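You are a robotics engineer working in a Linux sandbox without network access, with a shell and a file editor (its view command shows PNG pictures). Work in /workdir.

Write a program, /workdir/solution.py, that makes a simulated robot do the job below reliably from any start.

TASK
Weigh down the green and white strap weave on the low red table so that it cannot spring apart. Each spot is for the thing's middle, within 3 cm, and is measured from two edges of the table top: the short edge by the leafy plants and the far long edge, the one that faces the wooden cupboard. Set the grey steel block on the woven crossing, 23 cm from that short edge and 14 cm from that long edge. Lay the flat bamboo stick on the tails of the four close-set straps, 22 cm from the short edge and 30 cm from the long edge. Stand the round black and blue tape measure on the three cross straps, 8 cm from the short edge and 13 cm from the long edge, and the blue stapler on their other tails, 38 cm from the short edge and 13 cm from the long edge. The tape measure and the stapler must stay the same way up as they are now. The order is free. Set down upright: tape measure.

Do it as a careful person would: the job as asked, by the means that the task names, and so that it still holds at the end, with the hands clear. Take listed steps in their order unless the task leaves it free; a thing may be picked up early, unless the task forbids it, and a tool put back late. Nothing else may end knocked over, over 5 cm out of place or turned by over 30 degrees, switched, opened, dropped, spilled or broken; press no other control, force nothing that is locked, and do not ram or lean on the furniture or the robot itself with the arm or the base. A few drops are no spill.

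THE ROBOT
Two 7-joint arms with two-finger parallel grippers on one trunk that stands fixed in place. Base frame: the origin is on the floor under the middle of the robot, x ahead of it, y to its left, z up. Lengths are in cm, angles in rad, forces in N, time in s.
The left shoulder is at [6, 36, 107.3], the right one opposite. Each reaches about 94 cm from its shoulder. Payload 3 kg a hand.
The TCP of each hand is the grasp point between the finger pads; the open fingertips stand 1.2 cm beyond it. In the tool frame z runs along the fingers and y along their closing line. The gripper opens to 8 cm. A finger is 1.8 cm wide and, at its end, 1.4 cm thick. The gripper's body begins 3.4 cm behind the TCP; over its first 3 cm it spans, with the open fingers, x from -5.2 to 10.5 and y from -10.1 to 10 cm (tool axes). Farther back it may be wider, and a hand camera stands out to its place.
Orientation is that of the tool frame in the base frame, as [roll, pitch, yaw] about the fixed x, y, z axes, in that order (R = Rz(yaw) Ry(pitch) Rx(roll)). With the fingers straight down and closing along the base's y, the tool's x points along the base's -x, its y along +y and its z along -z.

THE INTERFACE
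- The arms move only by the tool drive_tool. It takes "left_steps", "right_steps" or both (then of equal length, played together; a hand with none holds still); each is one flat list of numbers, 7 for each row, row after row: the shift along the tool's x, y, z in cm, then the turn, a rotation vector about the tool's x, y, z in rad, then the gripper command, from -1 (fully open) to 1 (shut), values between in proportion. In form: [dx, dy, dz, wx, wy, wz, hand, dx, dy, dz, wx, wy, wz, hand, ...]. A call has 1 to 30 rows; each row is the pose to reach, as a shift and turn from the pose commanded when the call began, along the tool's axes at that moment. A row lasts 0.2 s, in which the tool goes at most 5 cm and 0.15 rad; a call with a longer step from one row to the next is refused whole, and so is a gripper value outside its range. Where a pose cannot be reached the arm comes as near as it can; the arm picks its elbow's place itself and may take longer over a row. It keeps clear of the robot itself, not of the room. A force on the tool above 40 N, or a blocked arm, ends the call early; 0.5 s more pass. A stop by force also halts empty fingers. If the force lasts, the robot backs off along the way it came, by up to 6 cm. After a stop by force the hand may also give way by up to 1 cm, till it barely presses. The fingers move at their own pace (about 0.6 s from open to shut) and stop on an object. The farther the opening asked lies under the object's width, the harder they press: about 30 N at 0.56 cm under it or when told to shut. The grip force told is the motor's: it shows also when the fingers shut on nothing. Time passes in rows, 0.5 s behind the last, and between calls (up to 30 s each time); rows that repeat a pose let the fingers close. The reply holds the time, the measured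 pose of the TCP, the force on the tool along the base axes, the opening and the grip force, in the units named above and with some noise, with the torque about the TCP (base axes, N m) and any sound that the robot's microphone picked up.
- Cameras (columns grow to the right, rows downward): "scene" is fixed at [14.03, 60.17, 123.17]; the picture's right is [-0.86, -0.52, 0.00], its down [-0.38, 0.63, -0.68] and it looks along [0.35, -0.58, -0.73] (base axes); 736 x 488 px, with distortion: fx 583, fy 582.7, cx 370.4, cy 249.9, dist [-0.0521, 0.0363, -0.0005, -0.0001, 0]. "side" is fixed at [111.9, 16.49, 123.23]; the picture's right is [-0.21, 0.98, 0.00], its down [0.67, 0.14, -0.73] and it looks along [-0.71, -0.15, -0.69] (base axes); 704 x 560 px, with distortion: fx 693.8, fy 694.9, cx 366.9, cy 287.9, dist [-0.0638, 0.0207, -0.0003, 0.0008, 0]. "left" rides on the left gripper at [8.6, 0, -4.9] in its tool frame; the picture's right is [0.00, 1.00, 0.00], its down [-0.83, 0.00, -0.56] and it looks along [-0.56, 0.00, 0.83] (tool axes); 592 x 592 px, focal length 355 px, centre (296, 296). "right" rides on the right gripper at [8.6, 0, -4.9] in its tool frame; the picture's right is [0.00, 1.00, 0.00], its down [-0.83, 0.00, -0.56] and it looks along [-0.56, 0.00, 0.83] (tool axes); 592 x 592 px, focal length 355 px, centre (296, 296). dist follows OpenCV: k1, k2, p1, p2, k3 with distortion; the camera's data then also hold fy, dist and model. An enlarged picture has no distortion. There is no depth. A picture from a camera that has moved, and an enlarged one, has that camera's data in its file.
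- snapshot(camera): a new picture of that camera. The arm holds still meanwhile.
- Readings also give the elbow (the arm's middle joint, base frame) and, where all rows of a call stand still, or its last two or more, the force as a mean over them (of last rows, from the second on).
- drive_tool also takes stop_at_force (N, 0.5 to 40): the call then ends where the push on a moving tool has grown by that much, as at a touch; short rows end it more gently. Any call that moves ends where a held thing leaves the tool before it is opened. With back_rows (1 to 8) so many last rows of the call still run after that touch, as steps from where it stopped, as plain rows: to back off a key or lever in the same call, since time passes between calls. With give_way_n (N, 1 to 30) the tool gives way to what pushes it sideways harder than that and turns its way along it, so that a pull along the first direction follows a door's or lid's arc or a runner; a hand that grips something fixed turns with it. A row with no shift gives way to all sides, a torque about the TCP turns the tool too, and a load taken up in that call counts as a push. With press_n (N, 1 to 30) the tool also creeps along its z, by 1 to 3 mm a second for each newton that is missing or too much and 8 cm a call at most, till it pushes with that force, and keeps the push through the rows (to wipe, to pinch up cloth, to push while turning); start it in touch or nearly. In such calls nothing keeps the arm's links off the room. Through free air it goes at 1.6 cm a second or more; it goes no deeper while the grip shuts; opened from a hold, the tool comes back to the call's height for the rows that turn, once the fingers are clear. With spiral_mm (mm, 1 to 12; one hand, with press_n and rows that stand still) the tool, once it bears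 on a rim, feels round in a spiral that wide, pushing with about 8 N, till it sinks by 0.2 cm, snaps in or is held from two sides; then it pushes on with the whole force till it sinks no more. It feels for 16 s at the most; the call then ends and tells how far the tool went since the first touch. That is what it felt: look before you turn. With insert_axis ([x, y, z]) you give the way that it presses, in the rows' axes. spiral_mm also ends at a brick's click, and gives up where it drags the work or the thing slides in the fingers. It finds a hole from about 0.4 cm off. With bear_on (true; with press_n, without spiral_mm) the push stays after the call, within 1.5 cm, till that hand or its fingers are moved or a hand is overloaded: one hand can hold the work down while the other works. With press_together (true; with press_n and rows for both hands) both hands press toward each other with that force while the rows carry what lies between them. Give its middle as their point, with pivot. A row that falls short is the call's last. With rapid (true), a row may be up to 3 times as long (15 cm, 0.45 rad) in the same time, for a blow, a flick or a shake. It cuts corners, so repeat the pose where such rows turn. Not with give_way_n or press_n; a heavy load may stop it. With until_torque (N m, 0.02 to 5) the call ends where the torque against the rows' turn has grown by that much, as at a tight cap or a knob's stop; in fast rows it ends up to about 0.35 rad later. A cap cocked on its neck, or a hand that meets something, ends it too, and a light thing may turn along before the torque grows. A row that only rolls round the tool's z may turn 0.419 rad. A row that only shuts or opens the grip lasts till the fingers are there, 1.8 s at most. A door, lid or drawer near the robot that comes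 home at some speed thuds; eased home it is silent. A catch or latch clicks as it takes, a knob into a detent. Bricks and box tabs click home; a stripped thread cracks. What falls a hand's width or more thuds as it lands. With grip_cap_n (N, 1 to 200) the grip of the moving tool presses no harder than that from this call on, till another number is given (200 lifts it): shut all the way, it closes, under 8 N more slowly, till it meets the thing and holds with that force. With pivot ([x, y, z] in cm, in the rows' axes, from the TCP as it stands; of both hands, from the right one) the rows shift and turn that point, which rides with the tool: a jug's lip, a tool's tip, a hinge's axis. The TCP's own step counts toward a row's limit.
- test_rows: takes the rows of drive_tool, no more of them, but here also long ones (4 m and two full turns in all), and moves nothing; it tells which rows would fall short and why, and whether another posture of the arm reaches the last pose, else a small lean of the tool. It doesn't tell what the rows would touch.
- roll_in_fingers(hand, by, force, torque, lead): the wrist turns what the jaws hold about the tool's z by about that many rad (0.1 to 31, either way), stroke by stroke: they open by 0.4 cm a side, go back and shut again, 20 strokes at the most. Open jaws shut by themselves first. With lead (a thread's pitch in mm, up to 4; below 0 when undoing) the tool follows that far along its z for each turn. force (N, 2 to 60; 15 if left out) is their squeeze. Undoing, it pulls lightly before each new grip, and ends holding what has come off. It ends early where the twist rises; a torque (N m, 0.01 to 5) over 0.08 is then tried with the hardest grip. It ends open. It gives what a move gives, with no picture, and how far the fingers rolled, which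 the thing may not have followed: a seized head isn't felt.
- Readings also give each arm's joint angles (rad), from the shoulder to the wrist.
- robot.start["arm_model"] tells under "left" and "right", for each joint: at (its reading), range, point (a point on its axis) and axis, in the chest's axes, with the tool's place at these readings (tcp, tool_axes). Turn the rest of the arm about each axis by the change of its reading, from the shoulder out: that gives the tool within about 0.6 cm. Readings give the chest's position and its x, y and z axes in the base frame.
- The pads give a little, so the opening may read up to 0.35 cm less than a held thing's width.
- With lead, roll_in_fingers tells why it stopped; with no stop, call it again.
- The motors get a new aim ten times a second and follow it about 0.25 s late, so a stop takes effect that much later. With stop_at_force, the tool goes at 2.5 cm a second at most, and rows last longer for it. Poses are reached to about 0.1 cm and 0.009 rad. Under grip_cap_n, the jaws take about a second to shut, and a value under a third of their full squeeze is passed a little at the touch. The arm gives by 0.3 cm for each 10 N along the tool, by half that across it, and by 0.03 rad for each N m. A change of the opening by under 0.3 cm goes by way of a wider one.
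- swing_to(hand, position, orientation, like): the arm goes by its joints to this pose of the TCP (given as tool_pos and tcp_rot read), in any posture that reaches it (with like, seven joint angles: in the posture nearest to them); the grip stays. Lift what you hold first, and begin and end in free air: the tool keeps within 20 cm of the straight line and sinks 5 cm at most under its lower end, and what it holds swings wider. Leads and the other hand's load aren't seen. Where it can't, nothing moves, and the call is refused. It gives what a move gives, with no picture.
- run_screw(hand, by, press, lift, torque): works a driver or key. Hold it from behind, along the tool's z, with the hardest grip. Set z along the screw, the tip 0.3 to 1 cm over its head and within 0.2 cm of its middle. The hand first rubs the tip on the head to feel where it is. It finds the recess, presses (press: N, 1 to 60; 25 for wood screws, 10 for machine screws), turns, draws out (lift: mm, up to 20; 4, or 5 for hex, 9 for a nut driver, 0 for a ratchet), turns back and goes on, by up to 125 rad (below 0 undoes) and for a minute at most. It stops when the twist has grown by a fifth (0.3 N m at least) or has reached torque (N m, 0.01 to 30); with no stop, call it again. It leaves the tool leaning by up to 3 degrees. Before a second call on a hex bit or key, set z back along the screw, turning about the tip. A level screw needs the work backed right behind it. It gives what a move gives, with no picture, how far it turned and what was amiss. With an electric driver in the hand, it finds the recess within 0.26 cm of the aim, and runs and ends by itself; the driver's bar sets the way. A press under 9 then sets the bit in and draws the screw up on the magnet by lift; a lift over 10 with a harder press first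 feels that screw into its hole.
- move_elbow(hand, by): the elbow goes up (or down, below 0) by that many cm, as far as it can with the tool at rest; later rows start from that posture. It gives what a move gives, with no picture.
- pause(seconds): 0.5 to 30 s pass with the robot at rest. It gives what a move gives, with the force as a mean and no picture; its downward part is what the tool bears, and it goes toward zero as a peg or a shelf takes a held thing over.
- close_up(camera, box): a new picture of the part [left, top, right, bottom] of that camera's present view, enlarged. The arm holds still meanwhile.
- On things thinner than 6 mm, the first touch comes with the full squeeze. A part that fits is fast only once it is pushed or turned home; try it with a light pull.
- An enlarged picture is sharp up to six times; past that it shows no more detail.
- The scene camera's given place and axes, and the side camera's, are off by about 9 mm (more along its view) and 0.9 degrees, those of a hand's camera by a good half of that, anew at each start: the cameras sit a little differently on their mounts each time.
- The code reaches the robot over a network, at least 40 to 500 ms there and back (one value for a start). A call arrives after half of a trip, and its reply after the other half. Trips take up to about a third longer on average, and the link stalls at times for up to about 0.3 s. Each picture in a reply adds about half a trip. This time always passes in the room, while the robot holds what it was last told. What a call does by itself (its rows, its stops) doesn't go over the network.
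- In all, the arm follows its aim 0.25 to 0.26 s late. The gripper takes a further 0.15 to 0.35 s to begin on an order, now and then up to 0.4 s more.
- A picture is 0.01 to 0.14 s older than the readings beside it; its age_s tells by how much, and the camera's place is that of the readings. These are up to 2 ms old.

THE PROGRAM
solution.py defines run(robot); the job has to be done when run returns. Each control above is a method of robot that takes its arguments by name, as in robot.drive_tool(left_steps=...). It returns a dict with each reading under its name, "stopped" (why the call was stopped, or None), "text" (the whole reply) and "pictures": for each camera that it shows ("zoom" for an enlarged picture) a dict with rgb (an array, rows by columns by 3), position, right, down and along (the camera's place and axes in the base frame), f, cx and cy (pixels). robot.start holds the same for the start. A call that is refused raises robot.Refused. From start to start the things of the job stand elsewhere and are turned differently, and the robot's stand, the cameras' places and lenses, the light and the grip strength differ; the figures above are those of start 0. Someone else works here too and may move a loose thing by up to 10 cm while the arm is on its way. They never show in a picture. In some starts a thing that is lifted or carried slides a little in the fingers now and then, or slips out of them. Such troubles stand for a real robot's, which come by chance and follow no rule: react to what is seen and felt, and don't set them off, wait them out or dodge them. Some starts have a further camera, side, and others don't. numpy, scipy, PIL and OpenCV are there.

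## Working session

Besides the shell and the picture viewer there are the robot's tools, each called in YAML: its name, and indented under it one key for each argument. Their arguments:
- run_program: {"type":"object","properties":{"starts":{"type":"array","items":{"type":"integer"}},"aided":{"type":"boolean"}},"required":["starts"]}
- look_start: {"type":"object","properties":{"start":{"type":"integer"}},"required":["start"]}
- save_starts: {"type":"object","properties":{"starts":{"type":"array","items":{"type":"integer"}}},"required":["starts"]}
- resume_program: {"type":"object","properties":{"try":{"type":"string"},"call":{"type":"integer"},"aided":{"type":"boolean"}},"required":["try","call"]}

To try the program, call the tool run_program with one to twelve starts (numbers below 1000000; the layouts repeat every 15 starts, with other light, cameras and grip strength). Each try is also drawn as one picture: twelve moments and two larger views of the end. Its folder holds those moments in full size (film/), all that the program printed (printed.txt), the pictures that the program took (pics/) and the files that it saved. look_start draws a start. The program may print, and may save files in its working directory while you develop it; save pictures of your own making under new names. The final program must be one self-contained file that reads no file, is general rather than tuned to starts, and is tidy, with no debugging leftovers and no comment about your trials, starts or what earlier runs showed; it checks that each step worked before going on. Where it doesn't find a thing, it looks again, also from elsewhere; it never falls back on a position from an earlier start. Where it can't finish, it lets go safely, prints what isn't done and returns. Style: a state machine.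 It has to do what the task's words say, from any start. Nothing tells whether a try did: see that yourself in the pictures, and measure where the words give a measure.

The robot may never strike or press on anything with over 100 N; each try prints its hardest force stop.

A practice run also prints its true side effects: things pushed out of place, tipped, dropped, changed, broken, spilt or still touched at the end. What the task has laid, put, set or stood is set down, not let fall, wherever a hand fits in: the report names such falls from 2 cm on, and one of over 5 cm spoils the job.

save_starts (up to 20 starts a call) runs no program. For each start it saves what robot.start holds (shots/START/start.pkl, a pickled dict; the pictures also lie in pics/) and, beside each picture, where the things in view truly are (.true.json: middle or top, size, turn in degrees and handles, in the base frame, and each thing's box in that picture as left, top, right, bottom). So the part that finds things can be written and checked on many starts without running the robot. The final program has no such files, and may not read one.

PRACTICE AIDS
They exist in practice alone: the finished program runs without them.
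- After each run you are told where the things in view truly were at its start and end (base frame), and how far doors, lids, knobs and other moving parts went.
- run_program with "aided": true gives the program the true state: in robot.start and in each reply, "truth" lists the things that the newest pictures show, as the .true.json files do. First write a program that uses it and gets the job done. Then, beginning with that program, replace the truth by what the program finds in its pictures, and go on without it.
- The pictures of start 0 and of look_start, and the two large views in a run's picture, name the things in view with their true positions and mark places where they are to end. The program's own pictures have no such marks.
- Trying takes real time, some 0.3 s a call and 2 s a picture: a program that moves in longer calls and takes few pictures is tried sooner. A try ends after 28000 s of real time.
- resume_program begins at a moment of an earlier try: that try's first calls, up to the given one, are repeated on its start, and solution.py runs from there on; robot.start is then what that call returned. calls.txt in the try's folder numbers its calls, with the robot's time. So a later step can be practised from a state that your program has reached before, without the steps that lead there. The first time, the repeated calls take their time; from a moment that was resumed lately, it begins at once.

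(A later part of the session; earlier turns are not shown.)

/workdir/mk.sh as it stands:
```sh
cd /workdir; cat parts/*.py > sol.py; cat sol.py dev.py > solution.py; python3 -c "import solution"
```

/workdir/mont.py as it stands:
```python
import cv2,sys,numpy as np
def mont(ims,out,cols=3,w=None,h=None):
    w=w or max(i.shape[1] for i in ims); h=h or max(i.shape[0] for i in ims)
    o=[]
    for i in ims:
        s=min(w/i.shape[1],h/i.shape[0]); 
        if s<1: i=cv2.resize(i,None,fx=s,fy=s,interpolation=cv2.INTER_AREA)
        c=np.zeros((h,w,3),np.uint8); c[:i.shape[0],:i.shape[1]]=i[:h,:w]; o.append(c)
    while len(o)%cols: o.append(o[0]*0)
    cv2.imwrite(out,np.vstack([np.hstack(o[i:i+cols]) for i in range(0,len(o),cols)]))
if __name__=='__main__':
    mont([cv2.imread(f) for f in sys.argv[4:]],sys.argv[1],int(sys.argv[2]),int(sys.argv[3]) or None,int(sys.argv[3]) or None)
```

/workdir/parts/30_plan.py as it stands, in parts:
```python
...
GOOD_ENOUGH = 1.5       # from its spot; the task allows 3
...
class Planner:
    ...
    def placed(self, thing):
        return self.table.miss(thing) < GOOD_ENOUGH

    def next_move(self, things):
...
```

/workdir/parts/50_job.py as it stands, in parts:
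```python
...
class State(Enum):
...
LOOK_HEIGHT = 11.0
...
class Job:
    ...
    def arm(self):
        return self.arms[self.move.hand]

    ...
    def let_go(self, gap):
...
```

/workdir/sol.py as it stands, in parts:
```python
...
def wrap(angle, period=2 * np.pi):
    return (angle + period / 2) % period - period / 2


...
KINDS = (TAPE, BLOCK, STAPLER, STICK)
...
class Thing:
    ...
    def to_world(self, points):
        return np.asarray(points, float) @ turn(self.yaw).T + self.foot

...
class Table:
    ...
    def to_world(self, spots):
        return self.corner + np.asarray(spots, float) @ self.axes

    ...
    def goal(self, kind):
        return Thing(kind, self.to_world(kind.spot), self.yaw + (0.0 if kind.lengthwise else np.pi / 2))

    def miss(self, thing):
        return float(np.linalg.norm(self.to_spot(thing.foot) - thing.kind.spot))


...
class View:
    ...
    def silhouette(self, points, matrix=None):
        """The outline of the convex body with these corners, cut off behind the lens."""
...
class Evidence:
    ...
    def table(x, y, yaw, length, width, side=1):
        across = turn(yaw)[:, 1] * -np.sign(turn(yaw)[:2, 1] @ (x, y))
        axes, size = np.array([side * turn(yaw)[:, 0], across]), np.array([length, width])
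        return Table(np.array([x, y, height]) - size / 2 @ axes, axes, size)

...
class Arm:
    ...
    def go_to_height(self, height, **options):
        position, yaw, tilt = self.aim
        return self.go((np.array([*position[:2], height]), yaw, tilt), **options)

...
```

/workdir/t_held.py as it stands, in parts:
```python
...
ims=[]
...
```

```bash
cd /workdir && cat parts/50_job.py; cat an.py t_held.py
```

```text
# ----------------------------------------------------------------- the job

class State(Enum):
    SURVEY = auto()
    FIND = auto()
    PLAN = auto()
    APPROACH = auto()
    GRASP = auto()
    CARRY = auto()
    SET_DOWN = auto()
    INSPECT = auto()
    RECOVER = auto()
    FINISH = auto()
    ENDED = auto()


TRAVEL_HEIGHT = 15.0    # of an empty hand over the table
LOOK_HEIGHT = 11.0
MOST_SAG = 0.8          # of a held thing, before it is taken afresh
MOST_REGRIPS = 4        # of each thing
MOST_MOVES = 36


@dataclass
class Load:
    """The thing in the fingers."""
    seat: np.ndarray        # how it sat when it was taken
    stages: list            # of its way, each a list of poses
    sunk: float = 0.0       # in the fingers since then
    sag: float = 0.0        # the same of its lower end


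class Job:
    """The state machine; each state's method does its step, checks it and names the next state."""

    def __init__(self, robot):
        self.robot = robot
        self.arms = {hand: Arm(robot, hand) for hand in HANDS}
        self.views = [View(arm.camera, robot.start["pictures"][hand])
                      for hand, arm in self.arms.items() if hand in robot.start["pictures"]]
        self.table = self.planner = self.move = self.route = self.load = None
        self.things, self.all_just_seen, self.false_alarm = {}, False, False
        self.surveys, self.moves, self.regrips = 0, 0, dict.fromkeys(KINDS, 0)

    def run(self):
        state = State.SURVEY
        while state is not State.ENDED:
            state = getattr(self, state.name.lower())()

    @property
    def arm(self):
        return self.arms[self.move.hand]

    # Looking around

    def look_from(self, x, y, out, height, yaw, tilt):
        """A picture from each hand, the two standing mirrored about the line y."""
        ways = {}
        for arm in self.arms.values():
            side = arm.reach.side
            pose = arm.pose((x, y + side * out, height), -side * np.radians(yaw), np.radians(tilt))
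            ways[arm] = list(between([arm.aim, pose], 4.0, 0.13)) + [pose] * 2
        drive(ways)
        return [arm.look() for arm in self.arms.values()]

    def park_pose(self, arm):
        """Out of the other arm's way, with the camera on the table."""
        x, y, _ = arm.reach.shoulder
        return arm.pose((x + 33, y, self.table.height + 37), -arm.reach.side * np.radians(70))

    def survey(self):
        """Calibrate the hand cameras and measure the table; on failure, again from elsewhere."""
        x, y = ((50, 0), (42, 0), (56, 5), (48, -6))[self.surveys]
        self.surveys += 1
        height = self.arms["left"].reach.shoulder[2] - 20
        self.views += self.look_from(x, y, 20, height, 0, 22) + self.look_from(x + 2, y, 24, height - 2, 90, 15)
        level = calibrate(self.views[-10:])
        self.table = level and find_table(self.views[2:] or self.views, level)
        if self.table:
            self.planner = Planner(self.table, {hand: arm.reach for hand, arm in self.arms.items()})
            self.views = self.views[-4:]
            return State.FIND
        return State.SURVEY if self.surveys < 4 else State.FINISH

    def find(self):
        """Find all four things from above, looking from further places while one is missing."""
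        x, y, _ = self.table.to_world(self.table.size / 2)
        views, self.views, believed = self.views, [], self.things
        outlooks = [(-2, 24, 34, 90, 15), (-4, 19, 36, 0, 22), (4, 22, 28, 60, 20), (-12, 22, 28, 45, 12)]
        while True:
            self.things = find_things(views, self.table) if views else {}
            if len(self.things) == len(KINDS) or not outlooks:
                break
            ahead, out, height, yaw, tilt = outlooks.pop(0)
            views = views[-2:] + self.look_from(x + ahead, y, out, self.table.height + height, yaw, tilt)
        self.table.straps = map_straps(views, self.table, self.things.values())
        self.all_just_seen = True
        self.false_alarm = all(kind in believed and np.linalg.norm(thing.foot - believed[kind].foot) < 1
                               for kind, thing in self.things.items())
        return State.PLAN

    def confirm(self, kind, view):
        """The thing as a close view shows it near where it is believed to be, or None."""
        thing = self.things[kind]
        in_front = [other for other in self.things.values() if other.kind is not kind and hides(other, thing, view)]
        return find_thing(kind, [view], self.table, in_front, [thing])

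    # Moving one thing

    def plan(self):
        """Choose the next move, or end once a fresh look shows nothing left that can be done."""
        self.move = self.planner.next_move(self.things) if self.moves < MOST_MOVES else None
        if self.move is None:
            return State.FINISH if self.all_just_seen else State.FIND
        self.moves += 1
        return State.APPROACH

    def approach(self):
        """Hover over the thing and make sure that it, and the others, are still where they were."""
        arm, kind = self.arm, self.move.thing.kind
        other = next(a for a in self.arms.values() if a is not arm)
        self.all_just_seen = False
        if np.linalg.norm(other.aim[0] - self.park_pose(other)[0]) > 1:
            other.go(self.park_pose(other))
        position, yaw = self.move.grip.pose(self.move.thing)
        hover, look = (arm.pose((*position[:2], self.table.height + h), yaw) for h in (TRAVEL_HEIGHT, LOOK_HEIGHT))
        ends = self.move.poses()
        for count in (1, 2):
            if not arm.can_reach([hover] + [arm.pose(*end) for end in ends[:count]]):
                arm.reach.shun(ends[count - 1], 3.0, np.inf)
                return State.PLAN
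        if arm.go(hover, look):
            return State.RECOVER
        views = [arm.look(), other.look()]
        thing = self.confirm(kind, views[0])
        if not self.false_alarm and (thing is None or any(has_moved(t, views) for t in self.things.values())):
            print(f"Something seems to have moved before taking the {kind.name}; looking again.")
            return State.RECOVER
        thing, self.false_alarm = thing or self.things[kind], False
        shift = np.linalg.norm(thing.foot - self.things[kind].foot)
        self.things[kind] = thing
        move = self.planner.best_move(thing, self.move.target, self.things, [arm.hand], self.move.grip.twist)
        if move is None or shift > 1.5:
            return State.PLAN
        self.move, self.route = move, self.planner.route(move, self.things)
        return State.GRASP

    def grasp(self):
        """Lower the fingers beside the thing, shut them and check the width of what they hold."""
        arm, move, kind = self.arm, self.move, self.move.thing.kind
        points = obstacles(self.table, [t for t in self.things.values() if t.kind is not kind])
        arm.gap_asked, _ = free_gap(move.grip, move.thing, points)
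        position, yaw = move.grip.pose(move.thing)
        arm.go_exactly(arm.pose((*position[:2], self.table.height + LOOK_HEIGHT - 2), yaw))
        if not self.reach_down(position[2], kind):
            print(f"The fingers met something on the way down to the {kind.name}.")
            arm.reach.shun((position, yaw), 0.7, 2.0)
            return State.RECOVER
        arm.set_gap(kind.grip_width)
        arm.set_gap(0.0)
        if not self.holds():
            print(f"The fingers did not get the {kind.name}.")
            arm.reach.shun((position, yaw), 0.7, 2.0)
            return State.RECOVER
        poses = [(position, yaw, 0.0) for position, yaw in self.route]
        lift, way = list(between([arm.aim, poses[0]], 0.6, 0.1)), list(between(poses, 1.5, 0.1))
        self.load = Load(self.look_at_load(), [lift] + [way[i:i + 8] for i in range(0, len(way), 8)])
        return State.CARRY

    def reach_down(self, height, kind):
        """Down to the grip's height; for a flat thing, till just above where the fingertips feel the top."""
        arm = self.arm
        if height - FINGERTIP - self.table.height > 0.3:
            return not arm.go_to_height(height, step=0.5, stop_at_force=4.0)
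        if arm.go_to_height(height + 0.9, step=0.5, stop_at_force=4.0):
            return False
        touched = arm.go_to_height(height - 0.9, step=0.09, stop_at_force=2.5)
        level = arm.position[2]
        arm.go_to_height(level + 0.12)
        return bool(touched) and level < height + kind.size[2] - 0.25

    def holds(self):
        width = self.move.thing.kind.grip_width
        return 0.55 * width < self.arm.gap < width + 0.6

    def held_thing(self):
        """Where the held thing would be, had it not slid."""
        grip = self.move.grip
        yaw = self.arm.aim[1] - grip.twist
        return Thing(self.move.thing.kind, self.arm.position - turn(yaw) @ (grip.along, 0, grip.height), yaw)

    def look_at_load(self, before=None):
        return find_in_fingers(self.held_thing(), self.arm.position, self.arm.look(), self.table, before)

    def carry(self):
        """Take the thing a stage further and see how it sits; one that has slid is set down to be taken afresh."""
        arm, load, kind = self.arm, self.load, self.move.thing.kind
        stage = [(position + 0.8 * load.sunk * UP, *angles) for position, *angles in load.stages.pop(0)]
        stopped = arm.go(*stage, step=1.6, swing=0.1)
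        if not self.holds():
            print(f"The {kind.name} slipped out of the fingers.")
            return State.RECOVER
        _, sunk, pitch = self.look_at_load(load.seat) - load.seat
        load.sunk = max(sunk, 0.0)
        load.sag = max(sunk + (kind.size[0] / 2 + abs(self.move.grip.along)) * abs(np.sin(pitch)), 0.0)
        if not load.stages:
            return State.SET_DOWN
        held = self.held_thing()
        rest = replace(held, foot=np.array([*held.foot[:2], self.table.height]))
        if (stopped or load.sag > MOST_SAG) and self.regrips[kind] < MOST_REGRIPS and (
                np.linalg.norm(rest.foot - self.move.thing.foot) < 0.8
                or self.planner.has_room(rest, self.move.grip, self.things)):
            print(f"The {kind.name} has slid in the fingers; setting it down to take it afresh.")
            self.regrips[kind] += 1
            self.move = replace(self.move, target=rest)
            return State.SET_DOWN
        return State.CARRY

    def lower_until_borne(self):
        """Lower the held thing gently till the table pushes back; gives whether it did."""
        arm, kind = self.arm, self.move.thing.kind
        height, sag = self.table.height + self.move.grip.height, self.load.sag if self.load else 0.0
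        push = 2.5 + 0.5 * kind.weight * (kind.weight > 5)
        return bool(arm.go_to_height(min(height + sag + 1.2, arm.aim[0][2]), step=0.3, stop_at_force=push)
                    or arm.go_to_height(height - 0.9, step=0.1, stop_at_force=push))

    def set_down(self):
        """Let go only when the table bears the thing."""
        arm, move, load, kind = self.arm, self.move, self.load, self.move.thing.kind
        position, yaw = move.grip.pose(move.target)
        arm.go_exactly(arm.pose((*position[:2], arm.aim[0][2]), yaw))
        if not (self.holds() and self.lower_until_borne() and self.holds()):
            print(f"The {kind.name} was not felt to meet the table.")
            return State.RECOVER
        if min(load.sag - load.sunk, arm.position[2] - position[2]) > 0.7:
            arm.go_to_height(position[2] + load.sunk, step=0.1, stop_at_force=7.0)
        points = obstacles(self.table, [t for t in self.things.values() if t.kind is not kind])
        self.let_go(free_gap(move.grip, move.target, points)[0] or arm.gap + 1.0)
        self.things[kind] = move.target
        return State.INSPECT

    def let_go(self, gap):
        arm = self.arm
        self.load = None
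        arm.set_gap(arm.gap + 0.5)
        arm.set_gap(gap)
        arm.go_to_height(self.table.height + LOOK_HEIGHT - 2, step=1.2)
        arm.gap_asked = FULL_GAP
        arm.go_to_height(self.table.height + LOOK_HEIGHT + 1, step=0.8)

    def inspect(self):
        """See where the thing really stands."""
        kind = self.move.thing.kind
        thing = self.confirm(kind, self.arm.look())
        self.arm.go_to_height(self.table.height + TRAVEL_HEIGHT)
        if thing is None:
            return State.FIND
        self.things[kind] = thing
        return State.PLAN

    def recover(self):
        """Put down whatever is held, rise clear and look at everything afresh."""
        arm = self.arm
        if arm.gap_asked == 0 and arm.gap > 0.8:
            self.lower_until_borne()
            self.let_go(arm.gap + 1.4)
        arm.go_to_height(max(arm.aim[0][2], self.table.height + LOOK_HEIGHT), step=1.5)
        arm.gap_asked = FULL_GAP
        arm.go_to_height(max(arm.aim[0][2], self.table.height + TRAVEL_HEIGHT), step=1.0)
        return State.FIND

    def finish(self):
        """With the hands high where they last looked from, tell how things stand."""
        if self.table is None:
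            print("Not done: the red table was not found, so nothing was moved.")
            return State.ENDED
        for kind in KINDS:
            if kind not in self.things:
                print(f"Not done: the {kind.name} was not found the right way up.")
            else:
                miss = self.table.miss(self.things[kind])
                print(f"{'Done' if miss <= 3 else 'Not done'}: the {kind.name} is {miss:.1f} cm from its spot.")
        return State.ENDED


def run(robot):
    Job(robot).run()
import re,sys,glob,numpy as np
def an(d):
    st=None; out=[]; off=None; held=None; n=0; prints={}
    for l in open(d+'/log.txt'):
        if l.startswith('=='): st=l.split()[1]; continue
        if l.startswith('PRINT'):
            if not l.startswith('PRINT Done'): prints[l[6:].strip()]=prints.get(l[6:].strip(),0)+1
            continue
        if l.startswith('   move'): held=l.split()[1]; held={'steel':'block','bamboo':'stick','stapler':'stap'}.get(held,held); off=None
        m=re.search(r"held', \(\[([^\]]*)\]",l)
        if m and st=='carry':
            a=eval(m.group(1)); sag=a[1]+abs(a[2])*{'tape':3.6,'block':6,'stap':8,'stick':9}[held]
            if sag>.55: out.append(f'saw {held} {a}')
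        if l.startswith('   '): continue
        ch=re.findall(r'<([a-z ]+) \(([^)]*)\) y(\S+) t(\S+) ([^>]*)>',l)
        p=re.search(r'p=\[([^\]]*)\]',l); p=np.array(eval(p.group(1))) if p else None
        for name,c,y,t,_ in ch:
            c=np.array(eval(c)); name=name.strip()
            if name==held and st in('carry','set_down') and p is not None:
                o=(np.linalg.norm((c-p)[:2]),(c-p)[2])
                if off is None: off=o
                if (np.abs(np.subtract(o,off)).max()>.3 and 'gf=0.' not in l) or float(t)>3: out.append(f"{l.split()[0]} {st} {name} off {np.round(off,1)}->{np.round(o,1)} tilt {t}"); off=o
            elif not(st=='grasp' and name==held and float(t)<3 and 'gap=8' not in l) : out.append(f"{l.split()[0]} {st} {name} {c} y{y} t{t}")
    print(d,'; '.join(out),prints or '')
for a in sys.argv[1:]:
    for d in sorted(glob.glob(a)): an(d)
import sys,glob,pickle,re,numpy as np,sol as S,data2,cv2
from mont import mont
from scipy.spatial.transform import Rotation as R
ims=[]
for d in [x for a in sys.argv[1:] for x in sorted(glob.glob(a))]:
    tb,first=data2.load(S,d,8); cams={c:v.camera for n,c,v,T in first}
    sh={n:(c,r) for c,r,n in pickle.load(open(d+'/shots.pkl','rb'))}
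    st=None; ref=None
    for l in open(d+'/log.txt'):
        if l.startswith('=='): st=l.split()[1]; ref=None; continue
        if l.startswith('   move'):
            kind=next(k for k in S.KINDS if k.name in l); g=re.search(r'along=(?:np.float64\()?([-0-9.e]+)\)?, height=([0-9.]+), twist=([0-9.]+)',l); grip=S.Grip(*map(float,g.groups()))
        m=re.search(r'p=\[([^\]]*)\].*?gap=([0-9.]+)',l)
        if m: p=np.array(eval(m.group(1))); gap=float(m.group(2))
        if st=='carry' and ' snapshot ' in l:
            n=int(l.split()[0]); c,r=sh[n]; pic=r['pictures'][c]
            ca=np.array([pic['right'],pic['down'],pic['along']]); ta=np.array([[0,1,0],[-.8265,0,-.563],[-.563,0,.8265]]); axes=ca.T@ta
            yaw=np.arctan2(-axes[0,1],axes[1,1]); tilt=np.arcsin(axes[2,0])
            v=S.View(cams[c],pic,S.finger_corners(p,axes,gap))
            th=S.Thing(kind,p-S.turn(yaw-grip.twist)@[grip.along,0,grip.height],yaw-grip.twist)
            x=S.find_in_fingers(th,p,v,tb,ref[0] if ref else None)
            t=[t for t in r['truth'] if t['name'] in data2.N and getattr(S,data2.N[t['name']]) is kind]
            tr=(np.array(t[0]['centre'])-p)@S.turn(th.yaw) if t else np.full(3,np.nan)
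            if ref is None:
                ref=x,tr; print(); print(d[-7:],kind.name[:6],'ref',x.round(2),end=' ')
                o=v.rgb[...,::-1].copy(); o[v.open_sight<.5]//=2; cv2.polylines(o,[np.int32(v.silhouette(th.to_world(kind.figure)))],True,(0,255,255),1); ims.append(o)
            else: e=S.LOG[-1][1]; u=tr-ref[1]; print(f'| {e[0]:.1f},{e[1]:.1f},{np.degrees(e[2]):.0f} g{S.LOG[-1][2]*100:.0f} ({u[0]:.1f},{-u[2]:.1f})',end=' ')
mont(ims[:8],'my/a.png',4,370,370)
```

```bash
cd /workdir && ls runs && python3 t_held.py 'runs/010*' 'runs/011*' 2>&1 | cut -c1-260
```

```text
002_start0
003_start0
004_start0
005_start30
005_start31
005_start32
005_start33
005_start34
005_start35
005_start36
005_start37
006_start0
007_start1
007_start2
007_start3
007_start4
007_start5
007_start6
008_start10
008_start11
008_start12
008_start13
008_start14
008_start7
008_start8
008_start9
009_start14
010_start15
010_start18
011_start12
011_start16
011_start19
011_start20
011_start21
011_start23

start15 tape m ref [-0.33 -0.77  0.  ] | -0.3,0.3,0 g5 (0.0,1.0) | -0.7,2.5,0 g26 (-0.6,2.4) | -0.1,0.1,0 g2 (0.1,0.7) | 0.1,0.1,0 g1 (0.1,0.2) | -0.2,-0.3,0 g2 (0.2,0.1) | -0.3,0.5,0 g3 (0.1,0.2) | 0.1,0.0,0 g1 (0.1,0.2) | -0.0,0.3,0 g3 (0.1,0.2) 
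start15 steel  ref [0.12 0.09 0.  ] | -0.4,1.0,1 g15 (0.0,1.0) | -0.3,1.1,2 g13 (0.5,1.1) | 0.1,0.5,2 g51 (-0.1,0.7) | 0.3,0.2,3 g8 (-0.2,0.1) | -0.4,0.0,1 g3 (-0.1,0.1) | -0.6,0.0,1 g15 (-0.2,0.1) | -0.6,-0.1,2 g4 (-0.1,0.0) | -0.1,-0.3,0 g3 (-0.2,0.1) 
start15 staple ref [ 0.08 -0.13  0.  ] | 0.1,0.9,1 g14 (0.1,1.0) | 1.0,0.2,1 g16 (1.1,0.5) | 0.0,0.9,1 g27 (0.0,0.8) | -0.0,-0.2,2 g1 (0.0,-0.0) | -0.0,-0.2,2 g0 (-0.0,-0.0) | -0.2,-0.1,2 g2 (-0.0,-0.1) | -0.1,-0.1,2 g2 (-0.0,-0.0) | -0.2,-0.1,2 g3 (-0.0,-0.0)
start15 bamboo ref [0.02 0.12 0.  ] | 1.6,-0.1,-1 g23 (1.5,-0.0) | 0.1,0.3,1 g3 (0.1,0.3) | -0.0,-0.0,-0 g1 (0.0,-0.0) | 0.0,0.1,1 g1 (0.0,0.0) | 0.0,-0.1,1 g1 (-0.0,-0.1) 
start18 tape m ref [-0.3  -0.97  0.  ] | -0.2,0.7,0 g5 (-0.1,1.0) | -0.4,2.6,0 g22 (-0.7,2.2) | 0.1,0.1,0 g1 (-0.1,0.5) | 0.0,0.1,0 g0 (-0.0,-0.0) | 0.0,0.1,0 g1 (-0.1,-0.0) | 0.1,0.3,0 g1 (-0.1,0.1) | -0.0,-0.0,0 g0 (-0.1,0.0) | -0.0,-0.0,0 g0 (-0.1,0.0) 
start18 steel  ref [0.24 0.27 0.  ] | 0.1,0.9,2 g18 (-0.0,0.9) | 0.1,1.0,1 g15 (0.5,0.9) | 0.6,0.4,2 g44 (0.0,0.5) | 0.3,-0.1,3 g8 (0.0,-0.0) | -0.4,-0.3,5 g7 (-0.0,-0.0) | -0.4,-0.1,1 g11 (-0.1,-0.0) | -0.2,-0.1,1 g3 (0.0,-0.0) | -0.2,-0.2,2 g2 (0.0,-0.1) 
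start18 staple ref [-0.12  0.11  0.  ] | -0.0,0.9,0 g15 (0.0,0.9) | -1.0,0.4,2 g21 (-1.0,0.5) | 0.1,0.8,-1 g29 (0.0,0.8) | 0.0,0.1,-1 g0 (-0.0,-0.0) | -0.1,0.1,0 g0 (-0.0,0.0) | -0.0,0.1,-1 g1 (-0.1,0.0) | -0.0,0.1,-0 g0 (-0.1,-0.0) 
start18 bamboo ref [-0.08  0.11  0.  ] | 0.6,0.2,1 g7 (1.4,0.2) | 0.1,0.2,1 g4 (-0.1,0.3) | -0.1,-0.1,1 g4 (-0.0,-0.1) | 0.1,-0.1,1 g3 (0.0,-0.0) | 0.2,-0.0,2 g1 (0.1,-0.1) 
start12 tape m ref [-0.03 -0.54  0.  ] 
start12 tape m ref [-0.04 -0.51  0.  ] 
start12 tape m ref [-0.16 -0.5   0.  ] 
start12 tape m ref [ 0.01 -0.62  0.  ] 
start12 tape m ref [-0. -0.  0.] 
start12 steel  ref [0.1  0.47 0.  ] 
start12 steel  ref [0.14 0.33 0.  ] 
start12 steel  ref [0.3  0.14 0.  ] 
start12 staple ref [ 0.06 -0.11  0.  ] 
start12 staple ref [ 0.12 -0.19  0.  ] 
start12 staple ref [ 0.15 -0.27  0.  ] 
start12 staple ref [ 0.12 -0.26  0.  ] 
start12 bamboo ref [0.26 0.18 0.  ] 
start12 bamboo ref [0.18 0.27 0.  ] 
start12 bamboo ref [0.26 0.18 0.  ] 
start16 tape m ref [-0.69  0.58  0.  ] 
start16 tape m ref [-0.92 -1.64  0.  ] 
start16 tape m ref [-0.53 -0.57  0.  ] 
start16 tape m ref [-0.42 -0.71  0.  ] 
start16 tape m ref [-0.07 -0.06  0.  ] 
start16 bamboo ref [0.04 0.35 0.  ] 
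start16 bamboo ref [-0.01  0.28  0.  ] 
start16 bamboo ref [0.03 0.32 0.  ] 
start16 staple ref [-0.04 -0.22  0.  ] 
start16 staple ref [-0.02 -0.12  0.  ] 
start16 staple ref [-0.1  -0.06  0.  ] 
start16 steel  ref [-0.07  0.07  0.  ] 
start16 steel  ref [-0.87 -0.    0.  ] 
start16 steel  ref [-0.1  0.   0. ] 
start16 steel  ref [-0.16 -0.03  0.  ] 
start16 staple ref [-0.07 -0.14  0.  ] 
start16 staple ref [-0.1  -0.19  0.  ] 
start16 staple ref [-0.07 -0.06  0.  ] 
start16 staple ref [-0.13 -0.2   0.  ] 
start19 tape m ref [-0.3  -1.02  0.  ] 
start19 tape m ref [-0.02 -0.6   0.  ] 
start19 tape m ref [-0.26 -0.88  0.  ] 
start19 tape m ref [ 0.06 -0.3   0.  ] 
start19 tape m ref [-0.12  0.11  0.  ] 
start19 staple ref [-0.13 -0.    0.  ] 
start19 staple ref [-0.14 -0.08  0.  ] 
start19 staple ref [-0.14 -0.2   0.  ] 
start19 bamboo ref [-0.44  0.27  0.  ] 
start19 bamboo ref [-0.4   0.14  0.  ] 
start19 steel  ref [0.76 0.32 0.  ] 
start19 steel  ref [-0.12  0.2   0.  ] 
start19 steel  ref [0.01 0.14 0.  ] 
start19 steel  ref [0.04 0.16 0.  ] 
start19 steel  ref [-0.8   0.22  0.  ] 
start19 steel  ref [-0.08  0.11  0.  ] 
start19 steel  ref [-0.26 -0.29  0.  ] 
start20 tape m ref [-0.48 -0.94  0.  ] 
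start20 tape m ref [-0.34 -0.58  0.  ] 
start20 tape m ref [-0.59 -0.97  0.  ] 
start20 tape m ref [-0.59 -0.64  0.  ] 
start20 staple ref [ 0.01 -0.06  0.  ] 
start20 staple ref [-0.02 -0.11  0.  ] 
start20 staple ref [-0.05 -0.07  0.  ] 
start20 staple ref [-0.1  -0.32  0.  ] 
start20 staple ref [-0.14 -0.31  0.  ] 
start20 staple ref [-0.13 -0.3   0.  ] 
start20 steel  ref [-0.05  0.01  0.  ] 
start20 steel  ref [-0.11  0.02  0.  ] 
start20 steel  ref [-1.44  0.11  0.  ] 
start20 steel  ref [-0.14 -0.2   0.  ] 
start20 bamboo ref [-0.21  0.18  0.  ] 
start20 bamboo ref [0.15 0.16 0.  ] 
start20 bamboo ref [0.19 0.35 0.  ] 
start21 staple ref [ 0.03 -0.14  0.  ] 
start21 staple ref [ 0.01 -0.34  0.  ] 
start21 staple ref [-0.05 -0.27  0.  ] 
start21 tape m ref [ 0.38 -0.64  0.  ] 
start21 tape m ref [ 0.3 -1.   0. ] 
start21 tape m ref [ 0.16 -0.71  0.  ] 
start21 bamboo ref [-0.01  0.45  0.  ] 
start21 bamboo ref [0.14 0.36 0.  ] 
start21 tape m ref [ 0.62 -1.18  0.  ] 
start21 tape m ref [ 0.58 -0.44  0.  ] 
start21 tape m ref [ 0.88 -1.83  0.  ] 
start21 bamboo ref [0.27 0.17 0.  ] 
start21 bamboo ref [-0.13  0.17  0.  ] 
start21 steel  ref [-0.15  0.2   0.  ] 
start21 steel  ref [-0.1  0.2  0. ] 
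start21 steel  ref [-0.49  0.44  0.  ] 
start21 steel  ref [0.11 0.33 0.  ] 
start21 steel  ref [-1.42  0.29  0.  ] 
start21 steel  ref [-0.18 -0.13  0.  ] 
start23 bamboo ref [-0.05  0.55  0.  ] 
start23 bamboo ref [-0.35  0.38  0.  ] 
start23 bamboo ref [-0.47  0.29  0.  ] 
start23 staple ref [ 0.21 -0.14  0.  ] 
start23 staple ref [ 0.21 -0.12  0.  ] 
start23 staple ref [ 0.36 -0.26  0.  ] 
start23 staple ref [ 0.12 -0.09  0.  ] 
start23 staple ref [-0.12 -0.09  0.  ] 
start23 tape m ref [-0.05 -0.64  0.  ] 
start23 tape m ref [ 0.  -0.1  0. ] 
start23 tape m ref [-0.07 -0.66  0.  ] 
start23 tape m ref [-0.04 -0.77  0.  ] 
start23 tape m ref [ 0.01 -0.09  0.  ] 
start23 staple ref [-0.17  0.02  0.  ] 
start23 staple ref [-0.16 -0.01  0.  ] 
start23 staple ref [-0.19  0.07  0.  ] 
start23 steel  ref [-0.33 -0.38  0.  ] 
start23 steel  ref [0.03 0.12 0.  ] 
start23 steel  ref [-0.05  0.1   0.  ] 
start23 steel  ref [-0.5   0.21  0.  ] 
start23 steel  ref [-0.12 -0.    0.  ] 
start23 steel  ref [-0.23 -0.14  0.  ] 
```

```bash
cd /workdir && python3 - <<'E'
s=open('t_held.py').read()
s=s.replace("if l.startswith('=='): st=l.split()[1]; ref=None; continue","if l.startswith('=='):\n            st=l.split()[1]\n            if st in('grasp','approach'): ref=None\n            continue")
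s=s.replace("if st=='carry' and ' snapshot ' in l:","if st in('carry','grasp') and ' snapshot ' in l:")
s=s.replace("""                o=v.rgb[...,::-1].copy(); o[v.open_sight<.5]//=2; cv2.polylines(o,[np.int32(v.silhouette(th.to_world(kind.figure)))],True,(0,255,255),1); ims.append(o)
""","")
s=s.replace("mont(ims[:8]","""            if kind is S.TAPE and d.endswith(os.environ.get('SHOW','xx')):
                o=v.rgb[...,::-1].copy(); o[v.open_sight<.5]//=2; cv2.polylines(o,[np.int32(v.silhouette(th.to_world(kind.figure)))],True,(0,255,255),1); cv2.polylines(o,[np.int32(v.silhouette(th.to_world(kind.figure+(x[0],0,-x[1]))))],True,(255,0,255),1); ims.append(o)
if ims: mont(ims[:8]""").replace("import sys,","import os,sys,")
open('t_held.py','w').write(s)
E
SHOW=start16 python3 t_held.py 'runs/011*' 2>&1 | cut -c1-260
```

```text
start12 tape m ref [-0.   -0.47  0.  ] | -0.0,-0.1,0 g1 (0.0,-0.0) | -0.0,-0.0,0 g0 (-0.1,-0.1) | -0.2,-0.3,0 g1 (0.0,-0.1) | 0.0,-0.1,0 g2 (0.1,-0.1) | -0.0,0.0,0 g1 (-0.0,-0.1) 
start12 steel  ref [0.13 0.27 0.  ] | -0.0,0.1,1 g4 (0.1,-0.0) | -0.0,0.0,1 g2 (-0.0,-0.1) | -0.0,-0.1,1 g1 (0.0,-0.1) 
start12 staple ref [ 0.1 -0.1  0. ] | -0.0,-0.0,-0 g0 (-0.0,-0.1) | 0.1,-0.1,-1 g2 (0.0,-0.1) | 0.1,-0.2,-1 g4 (-0.0,-0.1) | 0.1,-0.1,-1 g2 (0.1,-0.1) 
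start12 bamboo ref [0.2  0.27 0.  ] | 0.0,-0.0,-0 g1 (-0.0,0.1) | 0.0,0.1,1 g1 (0.0,0.0) | 0.0,0.1,1 g2 (-0.0,0.0) 
start16 tape m ref [-0.54 -0.97  0.  ] | -0.3,1.1,0 g9 (0.0,2.0) 
start16 tape m ref [-0.56 -1.12  0.  ] | -0.3,-0.5,0 g1 (0.0,0.1) | -0.1,0.0,0 g1 (-0.1,0.1) | -0.1,0.1,0 g1 (-0.0,0.0) | 0.4,0.7,0 g2 (-0.1,0.0) 
start16 bamboo ref [0.08 0.16 0.  ] | -0.0,0.0,-1 g1 (0.0,-0.0) | -0.1,0.2,-0 g2 (-0.0,0.0) | -0.1,0.1,-1 g2 (0.1,0.0) 
start16 staple ref [-0.1  -0.07  0.  ] | 0.1,-0.2,2 g1 (-0.0,-0.0) | 0.1,-0.1,2 g1 (0.0,-0.0) | 0.0,0.0,1 g1 (0.0,0.1) 
start16 steel  ref [-0.06  0.1   0.  ] | -0.0,-0.0,-0 g2 (0.1,0.0) | -0.4,-0.6,-9 g15 (-0.0,0.0) | 0.0,0.0,0 g0 (0.1,0.0) | -0.2,-0.1,1 g0 (0.1,-0.0) 
start16 staple ref [-0.1  -0.05  0.  ] | 0.0,-0.2,2 g1 (-0.0,-0.0) | -0.0,-0.2,1 g1 (-0.1,0.0) | 0.0,-0.1,1 g0 (0.0,-0.1) | -0.0,-0.1,1 g2 (0.0,0.0) 
start19 tape m ref [-0.3  -1.04  0.  ] | -0.0,0.0,0 g1 (0.0,-0.0) | 0.0,-0.0,0 g1 (0.0,-0.1) | -0.1,-0.0,0 g0 (0.1,-0.0) | -0.1,-0.3,0 g2 (0.1,0.0) | -0.1,0.5,0 g4 (0.0,-0.0) 
start19 staple ref [-0.06 -0.09  0.  ] | -0.1,-0.0,2 g1 (-0.0,-0.0) | -0.1,-0.2,3 g1 (0.0,0.0) | -0.1,-0.2,2 g2 (0.0,-0.0) 
start19 bamboo ref [-0.46  0.21  0.  ] | -0.0,0.1,1 g1 (0.1,-0.0) | 0.0,0.1,0 g1 (0.0,0.1) 
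start19 steel  ref [0.07 0.23 0.  ] | 0.5,-0.3,6 g12 (-0.0,-0.0) | -0.2,-0.0,1 g7 (0.0,-0.0) 
start19 steel  ref [-0.    0.14  0.  ] | 0.0,0.0,-0 g0 (-0.0,-0.0) | 0.0,-0.1,-1 g1 (0.0,-0.0) | -0.6,-0.3,-8 g17 (-0.0,-0.0) | -0.1,-0.1,-1 g2 (-0.0,-0.0) | -0.2,-0.4,-1 g3 (-0.0,-0.1) 
start20 tape m ref [-0.43 -0.8   0.  ] | -0.1,-0.1,0 g2 (0.0,-0.1) | -0.1,-0.1,0 g1 (-0.0,0.0) | -0.2,-0.2,0 g1 (0.0,-0.0) | -0.2,-0.1,0 g6 (-0.0,-0.0) 
start20 staple ref [ 0.07 -0.24  0.  ] | -0.1,0.0,2 g1 (0.0,0.1) | -0.1,-0.1,1 g0 (0.1,-0.0) | -0.0,-0.0,0 g0 (0.1,0.0) | -0.4,0.2,5 g3 (0.1,-0.0) | -0.4,0.0,4 g4 (0.0,0.0) | -0.2,-0.1,2 g4 (-0.0,0.0) 
start20 steel  ref [-0.05  0.01  0.  ] | 0.0,-0.0,-0 g0 (-0.0,-0.1) | -0.0,-0.1,-2 g3 (-0.0,0.0) | -1.2,-0.6,-8 g37 (-0.0,-0.0) | -0.0,-0.2,-1 g2 (-0.0,-0.0) 
start20 bamboo ref [-0.2   0.07  0.  ] | -0.0,0.1,-0 g1 (-0.0,0.0) | 0.3,0.1,-1 g8 (0.3,0.1) | 0.3,0.3,-1 g5 (0.4,0.1) 
start21 staple ref [ 0.05 -0.29  0.  ] | -0.0,-0.2,3 g0 (0.0,0.0) | -0.0,-0.1,0 g1 (-0.0,0.0) | -0.1,-0.1,2 g2 (0.0,0.0) 
start21 tape m ref [ 0.19 -0.55  0.  ] | 0.1,-0.1,0 g4 (0.0,0.1) | 0.0,-0.5,0 g2 (0.0,0.1) | -0.1,-0.2,0 g5 (0.0,-0.0) 
start21 bamboo ref [-0.07  0.13  0.  ] | 0.0,0.1,1 g1 (0.0,0.0) | 0.2,0.4,3 g6 (0.2,0.2) 
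start21 tape m ref [ 0.6  -1.12  0.  ] | -0.0,-0.1,0 g6 (-0.0,0.1) | 0.1,0.4,0 g8 (-0.0,0.1) | -0.2,-0.2,0 g7 (-0.0,0.0) 
start21 bamboo ref [-0.23  0.1   0.  ] | 0.1,-0.1,1 g2 (0.0,-0.0) | 0.2,0.0,1 g1 (-0.0,-0.0) 
start21 steel  ref [-0.14  0.2   0.  ] | -0.0,0.0,0 g0 (0.0,0.0) | -0.1,-0.1,2 g2 (0.0,0.1) 
start21 steel  ref [0.04 0.2  0.  ] | 0.1,-0.0,-1 g2 (-0.0,-0.1) | 0.1,0.1,-1 g1 (-0.0,-0.0) | -1.5,-0.4,-4 g25 (-0.1,-0.0) | 0.1,-0.0,-1 g1 (-0.0,-0.1) 
start23 bamboo ref [-0.02  0.3   0.  ] | 0.1,0.1,-1 g2 (0.0,-0.0) | 0.0,0.2,3 g2 (0.0,-0.1) | -0.5,0.3,2 g0 (0.1,-0.1) 
start23 staple ref [ 0.2 -0.2  0. ] | -0.1,-0.1,2 g0 (0.0,-0.0) | -0.1,0.0,3 g1 (0.1,-0.0) | 0.0,-0.0,2 g2 (0.1,0.1) | -0.1,0.1,3 g1 (-0.0,0.0) | -0.3,0.1,2 g4 (0.1,0.0) 
start23 tape m ref [-0.05 -0.64  0.  ] | -0.0,-0.0,0 g0 (0.0,0.0) | -0.1,-0.1,0 g1 (0.1,0.0) | -0.2,-0.1,0 g1 (0.0,0.0) | 0.0,-0.1,0 g1 (0.1,-0.0) | -0.1,0.2,0 g9 (0.0,0.0) 
start23 staple ref [-0.2   0.05  0.  ] | 0.0,-0.1,1 g0 (0.1,-0.0) | 0.0,-0.0,1 g0 (0.0,0.1) | -0.0,-0.0,1 g1 (0.1,0.0) 
start23 steel  ref [-0.04  0.06  0.  ] | -0.3,-0.3,1 g6 (-0.1,-0.1) | 0.1,0.1,0 g2 (0.1,-0.0) | -0.0,0.0,-0 g2 (-0.0,-0.0) | -0.5,0.1,-1 g9 (-0.1,-0.0) | -0.1,-0.3,-1 g2 (-0.0,-0.0) | -0.2,-0.4,-1 g3 (-0.1,-0.0) 
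```

View /workdir/my/a.png

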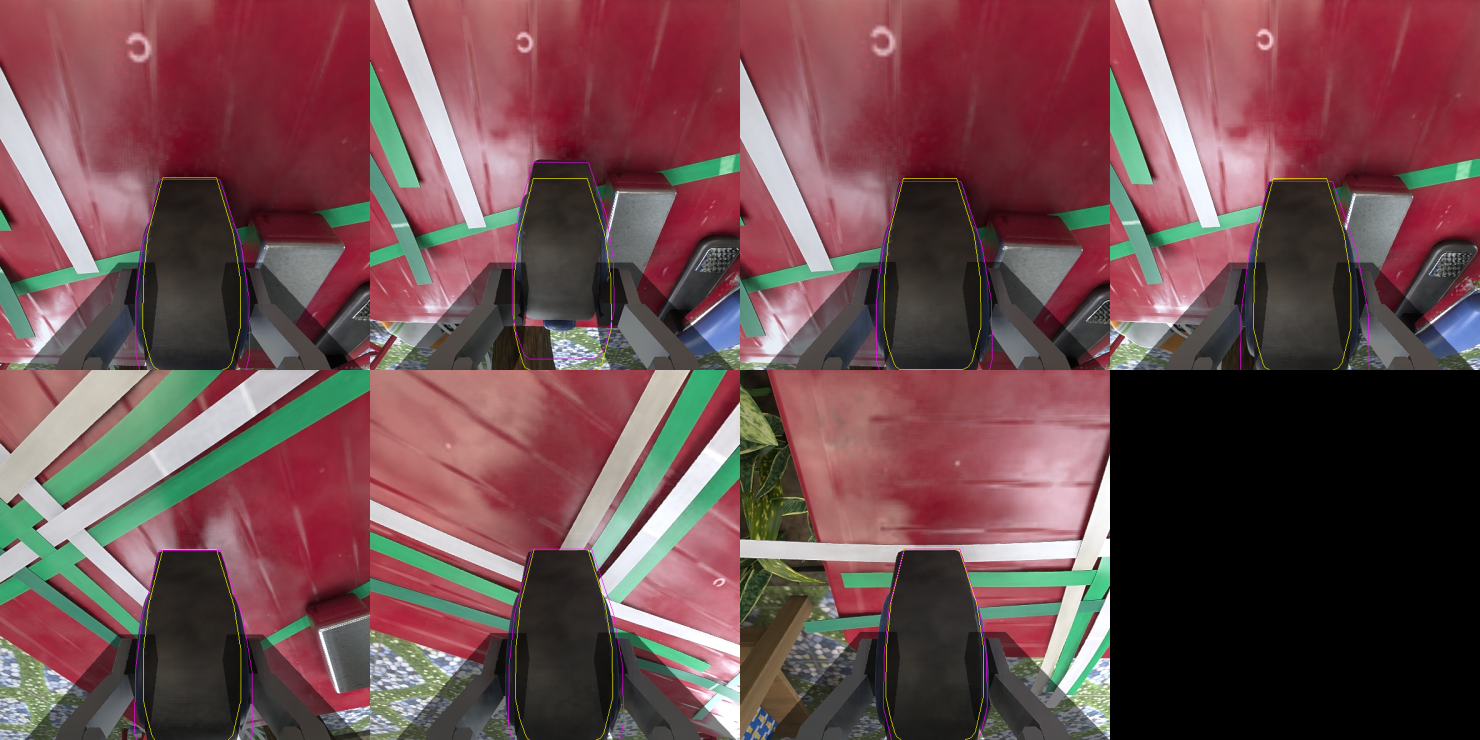

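```bash
cd /workdir && python3 - <<'E'
import re
p='parts/50_job.py'; s=open(p).read()
s=s.replace('''        self.surveys, self.moves, self.regrips = 0, 0, dict.fromkeys(KINDS, 0)

    def run(self):
        state = State.SURVEY
        while state is not State.ENDED:
            state = getattr(self, state.name.lower())()
''','''        self.surveys, self.moves, self.regrips = 0, 0, dict.fromkeys(KINDS, 0)

    def run(self):
        state, refusals = State.SURVEY, 0
        while state is not State.ENDED:
            try:
                state = getattr(self, state.name.lower())()
            except self.robot.Refused as refusal:
                print(f"The robot refused a call: {refusal}")
                refusals += 1
                state = State.RECOVER if self.move and refusals <= MOST_REFUSALS else State.FINISH
''')
s=s.replace("MOST_MOVES = 36\n","MOST_MOVES = 36\nMOST_REFUSALS = 4\n")
s=s.replace('''            self.let_go(arm.gap + 1.4)
        arm.go_to_height(max(arm.aim[0][2], self.table.height + LOOK_HEIGHT), step=1.5)
''','''            self.let_go(arm.gap + 1.4)
        self.load = None
        arm.go_to_height(max(arm.aim[0][2], self.table.height + LOOK_HEIGHT), step=1.5)
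''')
open(p,'w').write(s)
p='parts/30_plan.py'; s=open(p).read()
s=s.replace('''        return self.table.miss(thing) < GOOD_ENOUGH
''','''        askew = wrap(thing.yaw - self.table.goal(thing.kind).yaw, np.pi)
        return self.table.miss(thing) < GOOD_ENOUGH and abs(askew) < 0.35
''')
open(p,'w').write(s)
s=open('an.py').read()
s=s.replace("off=None\n        m=","off=None; grip=re.search(r'along=(?:np.float64\\()?([-0-9.e]+)\\)?, height=([0-9.]+)',l); exp=(abs(float(grip.group(1))),{'tape':3.35,'block':1.25,'stap':None,'stick':0.35}[held],float(grip.group(2)))\n        m=")
s=s.replace("if off is None: off=o","if off is None: off=(exp[0],exp[1]-exp[2]) if exp[1] else o")
s=s.replace(">.3 and",">.45 and")
open('an.py','w').write(s)
E
sh mk.sh; python3 an.py 'runs/011*' 'runs/008*' | cut -c1-400
```

```text
runs/011_start12  
runs/011_start16 19 carry tape off [ 0.  -1.2]->[ 0.1 -3.1] tilt 1; saw tape (-0.25, 1.29, 0.0) {'The tape measure has slid in the fingers; setting it down to take it afresh.': 1}
runs/011_start19 82 carry stick off [ 2. -1.]->[ 2.5 -1. ] tilt 0 
runs/011_start20 saw stap (-0.27, 0.0, 0.07); saw stap (-0.32, -0.16, 0.09); saw stick (0.46, 0.29, 0.03) 
runs/011_start21 saw stick (0.2, 0.41, 0.06) {'The bamboo stick has slid in the fingers; setting it down to take it afresh.': 1}
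runs/011_start23  
runs/008_start10  
runs/008_start11 80 carry stick off [ 0. -1.]->[ 0.6 -1. ] tilt 1 
runs/008_start12 20 carry tape off [ 0.  -0.8]->[ 0.1 -3.1] tilt 0; 21 carry tape off [ 0.1 -3.1]->[ 0.1 -3.6] tilt 0; 21 carry far cross s [ 56.9 -21.3  52.1] yNone tNone; 21 carry first long [ 57.8 -19.5  52.1] yNone tNone; 21 carry second long [ 54.  -18.   52.1] yNone tNone; 21 carry middle cros [ 60.1 -18.5  52.1] yNone tNone; 21 carry third long [ 59.7 -16.1  52.7] yNone tNone; 21 carry four
runs/008_start13  {'Something seems to have moved before taking the stapler; looking again.': 1, 'Something seems to have moved before taking the bamboo stick; looking again.': 1}
runs/008_start14  
runs/008_start7 57 grasp spare strap [39.1  9.7 52.1] yNone tNone 
runs/008_start8  
runs/008_start9 97 grasp spare strap [49.5  4.2 52.1] yNone tNone; 98 grasp spare strap [49.2  3.9 52.1] yNone tNone 
```

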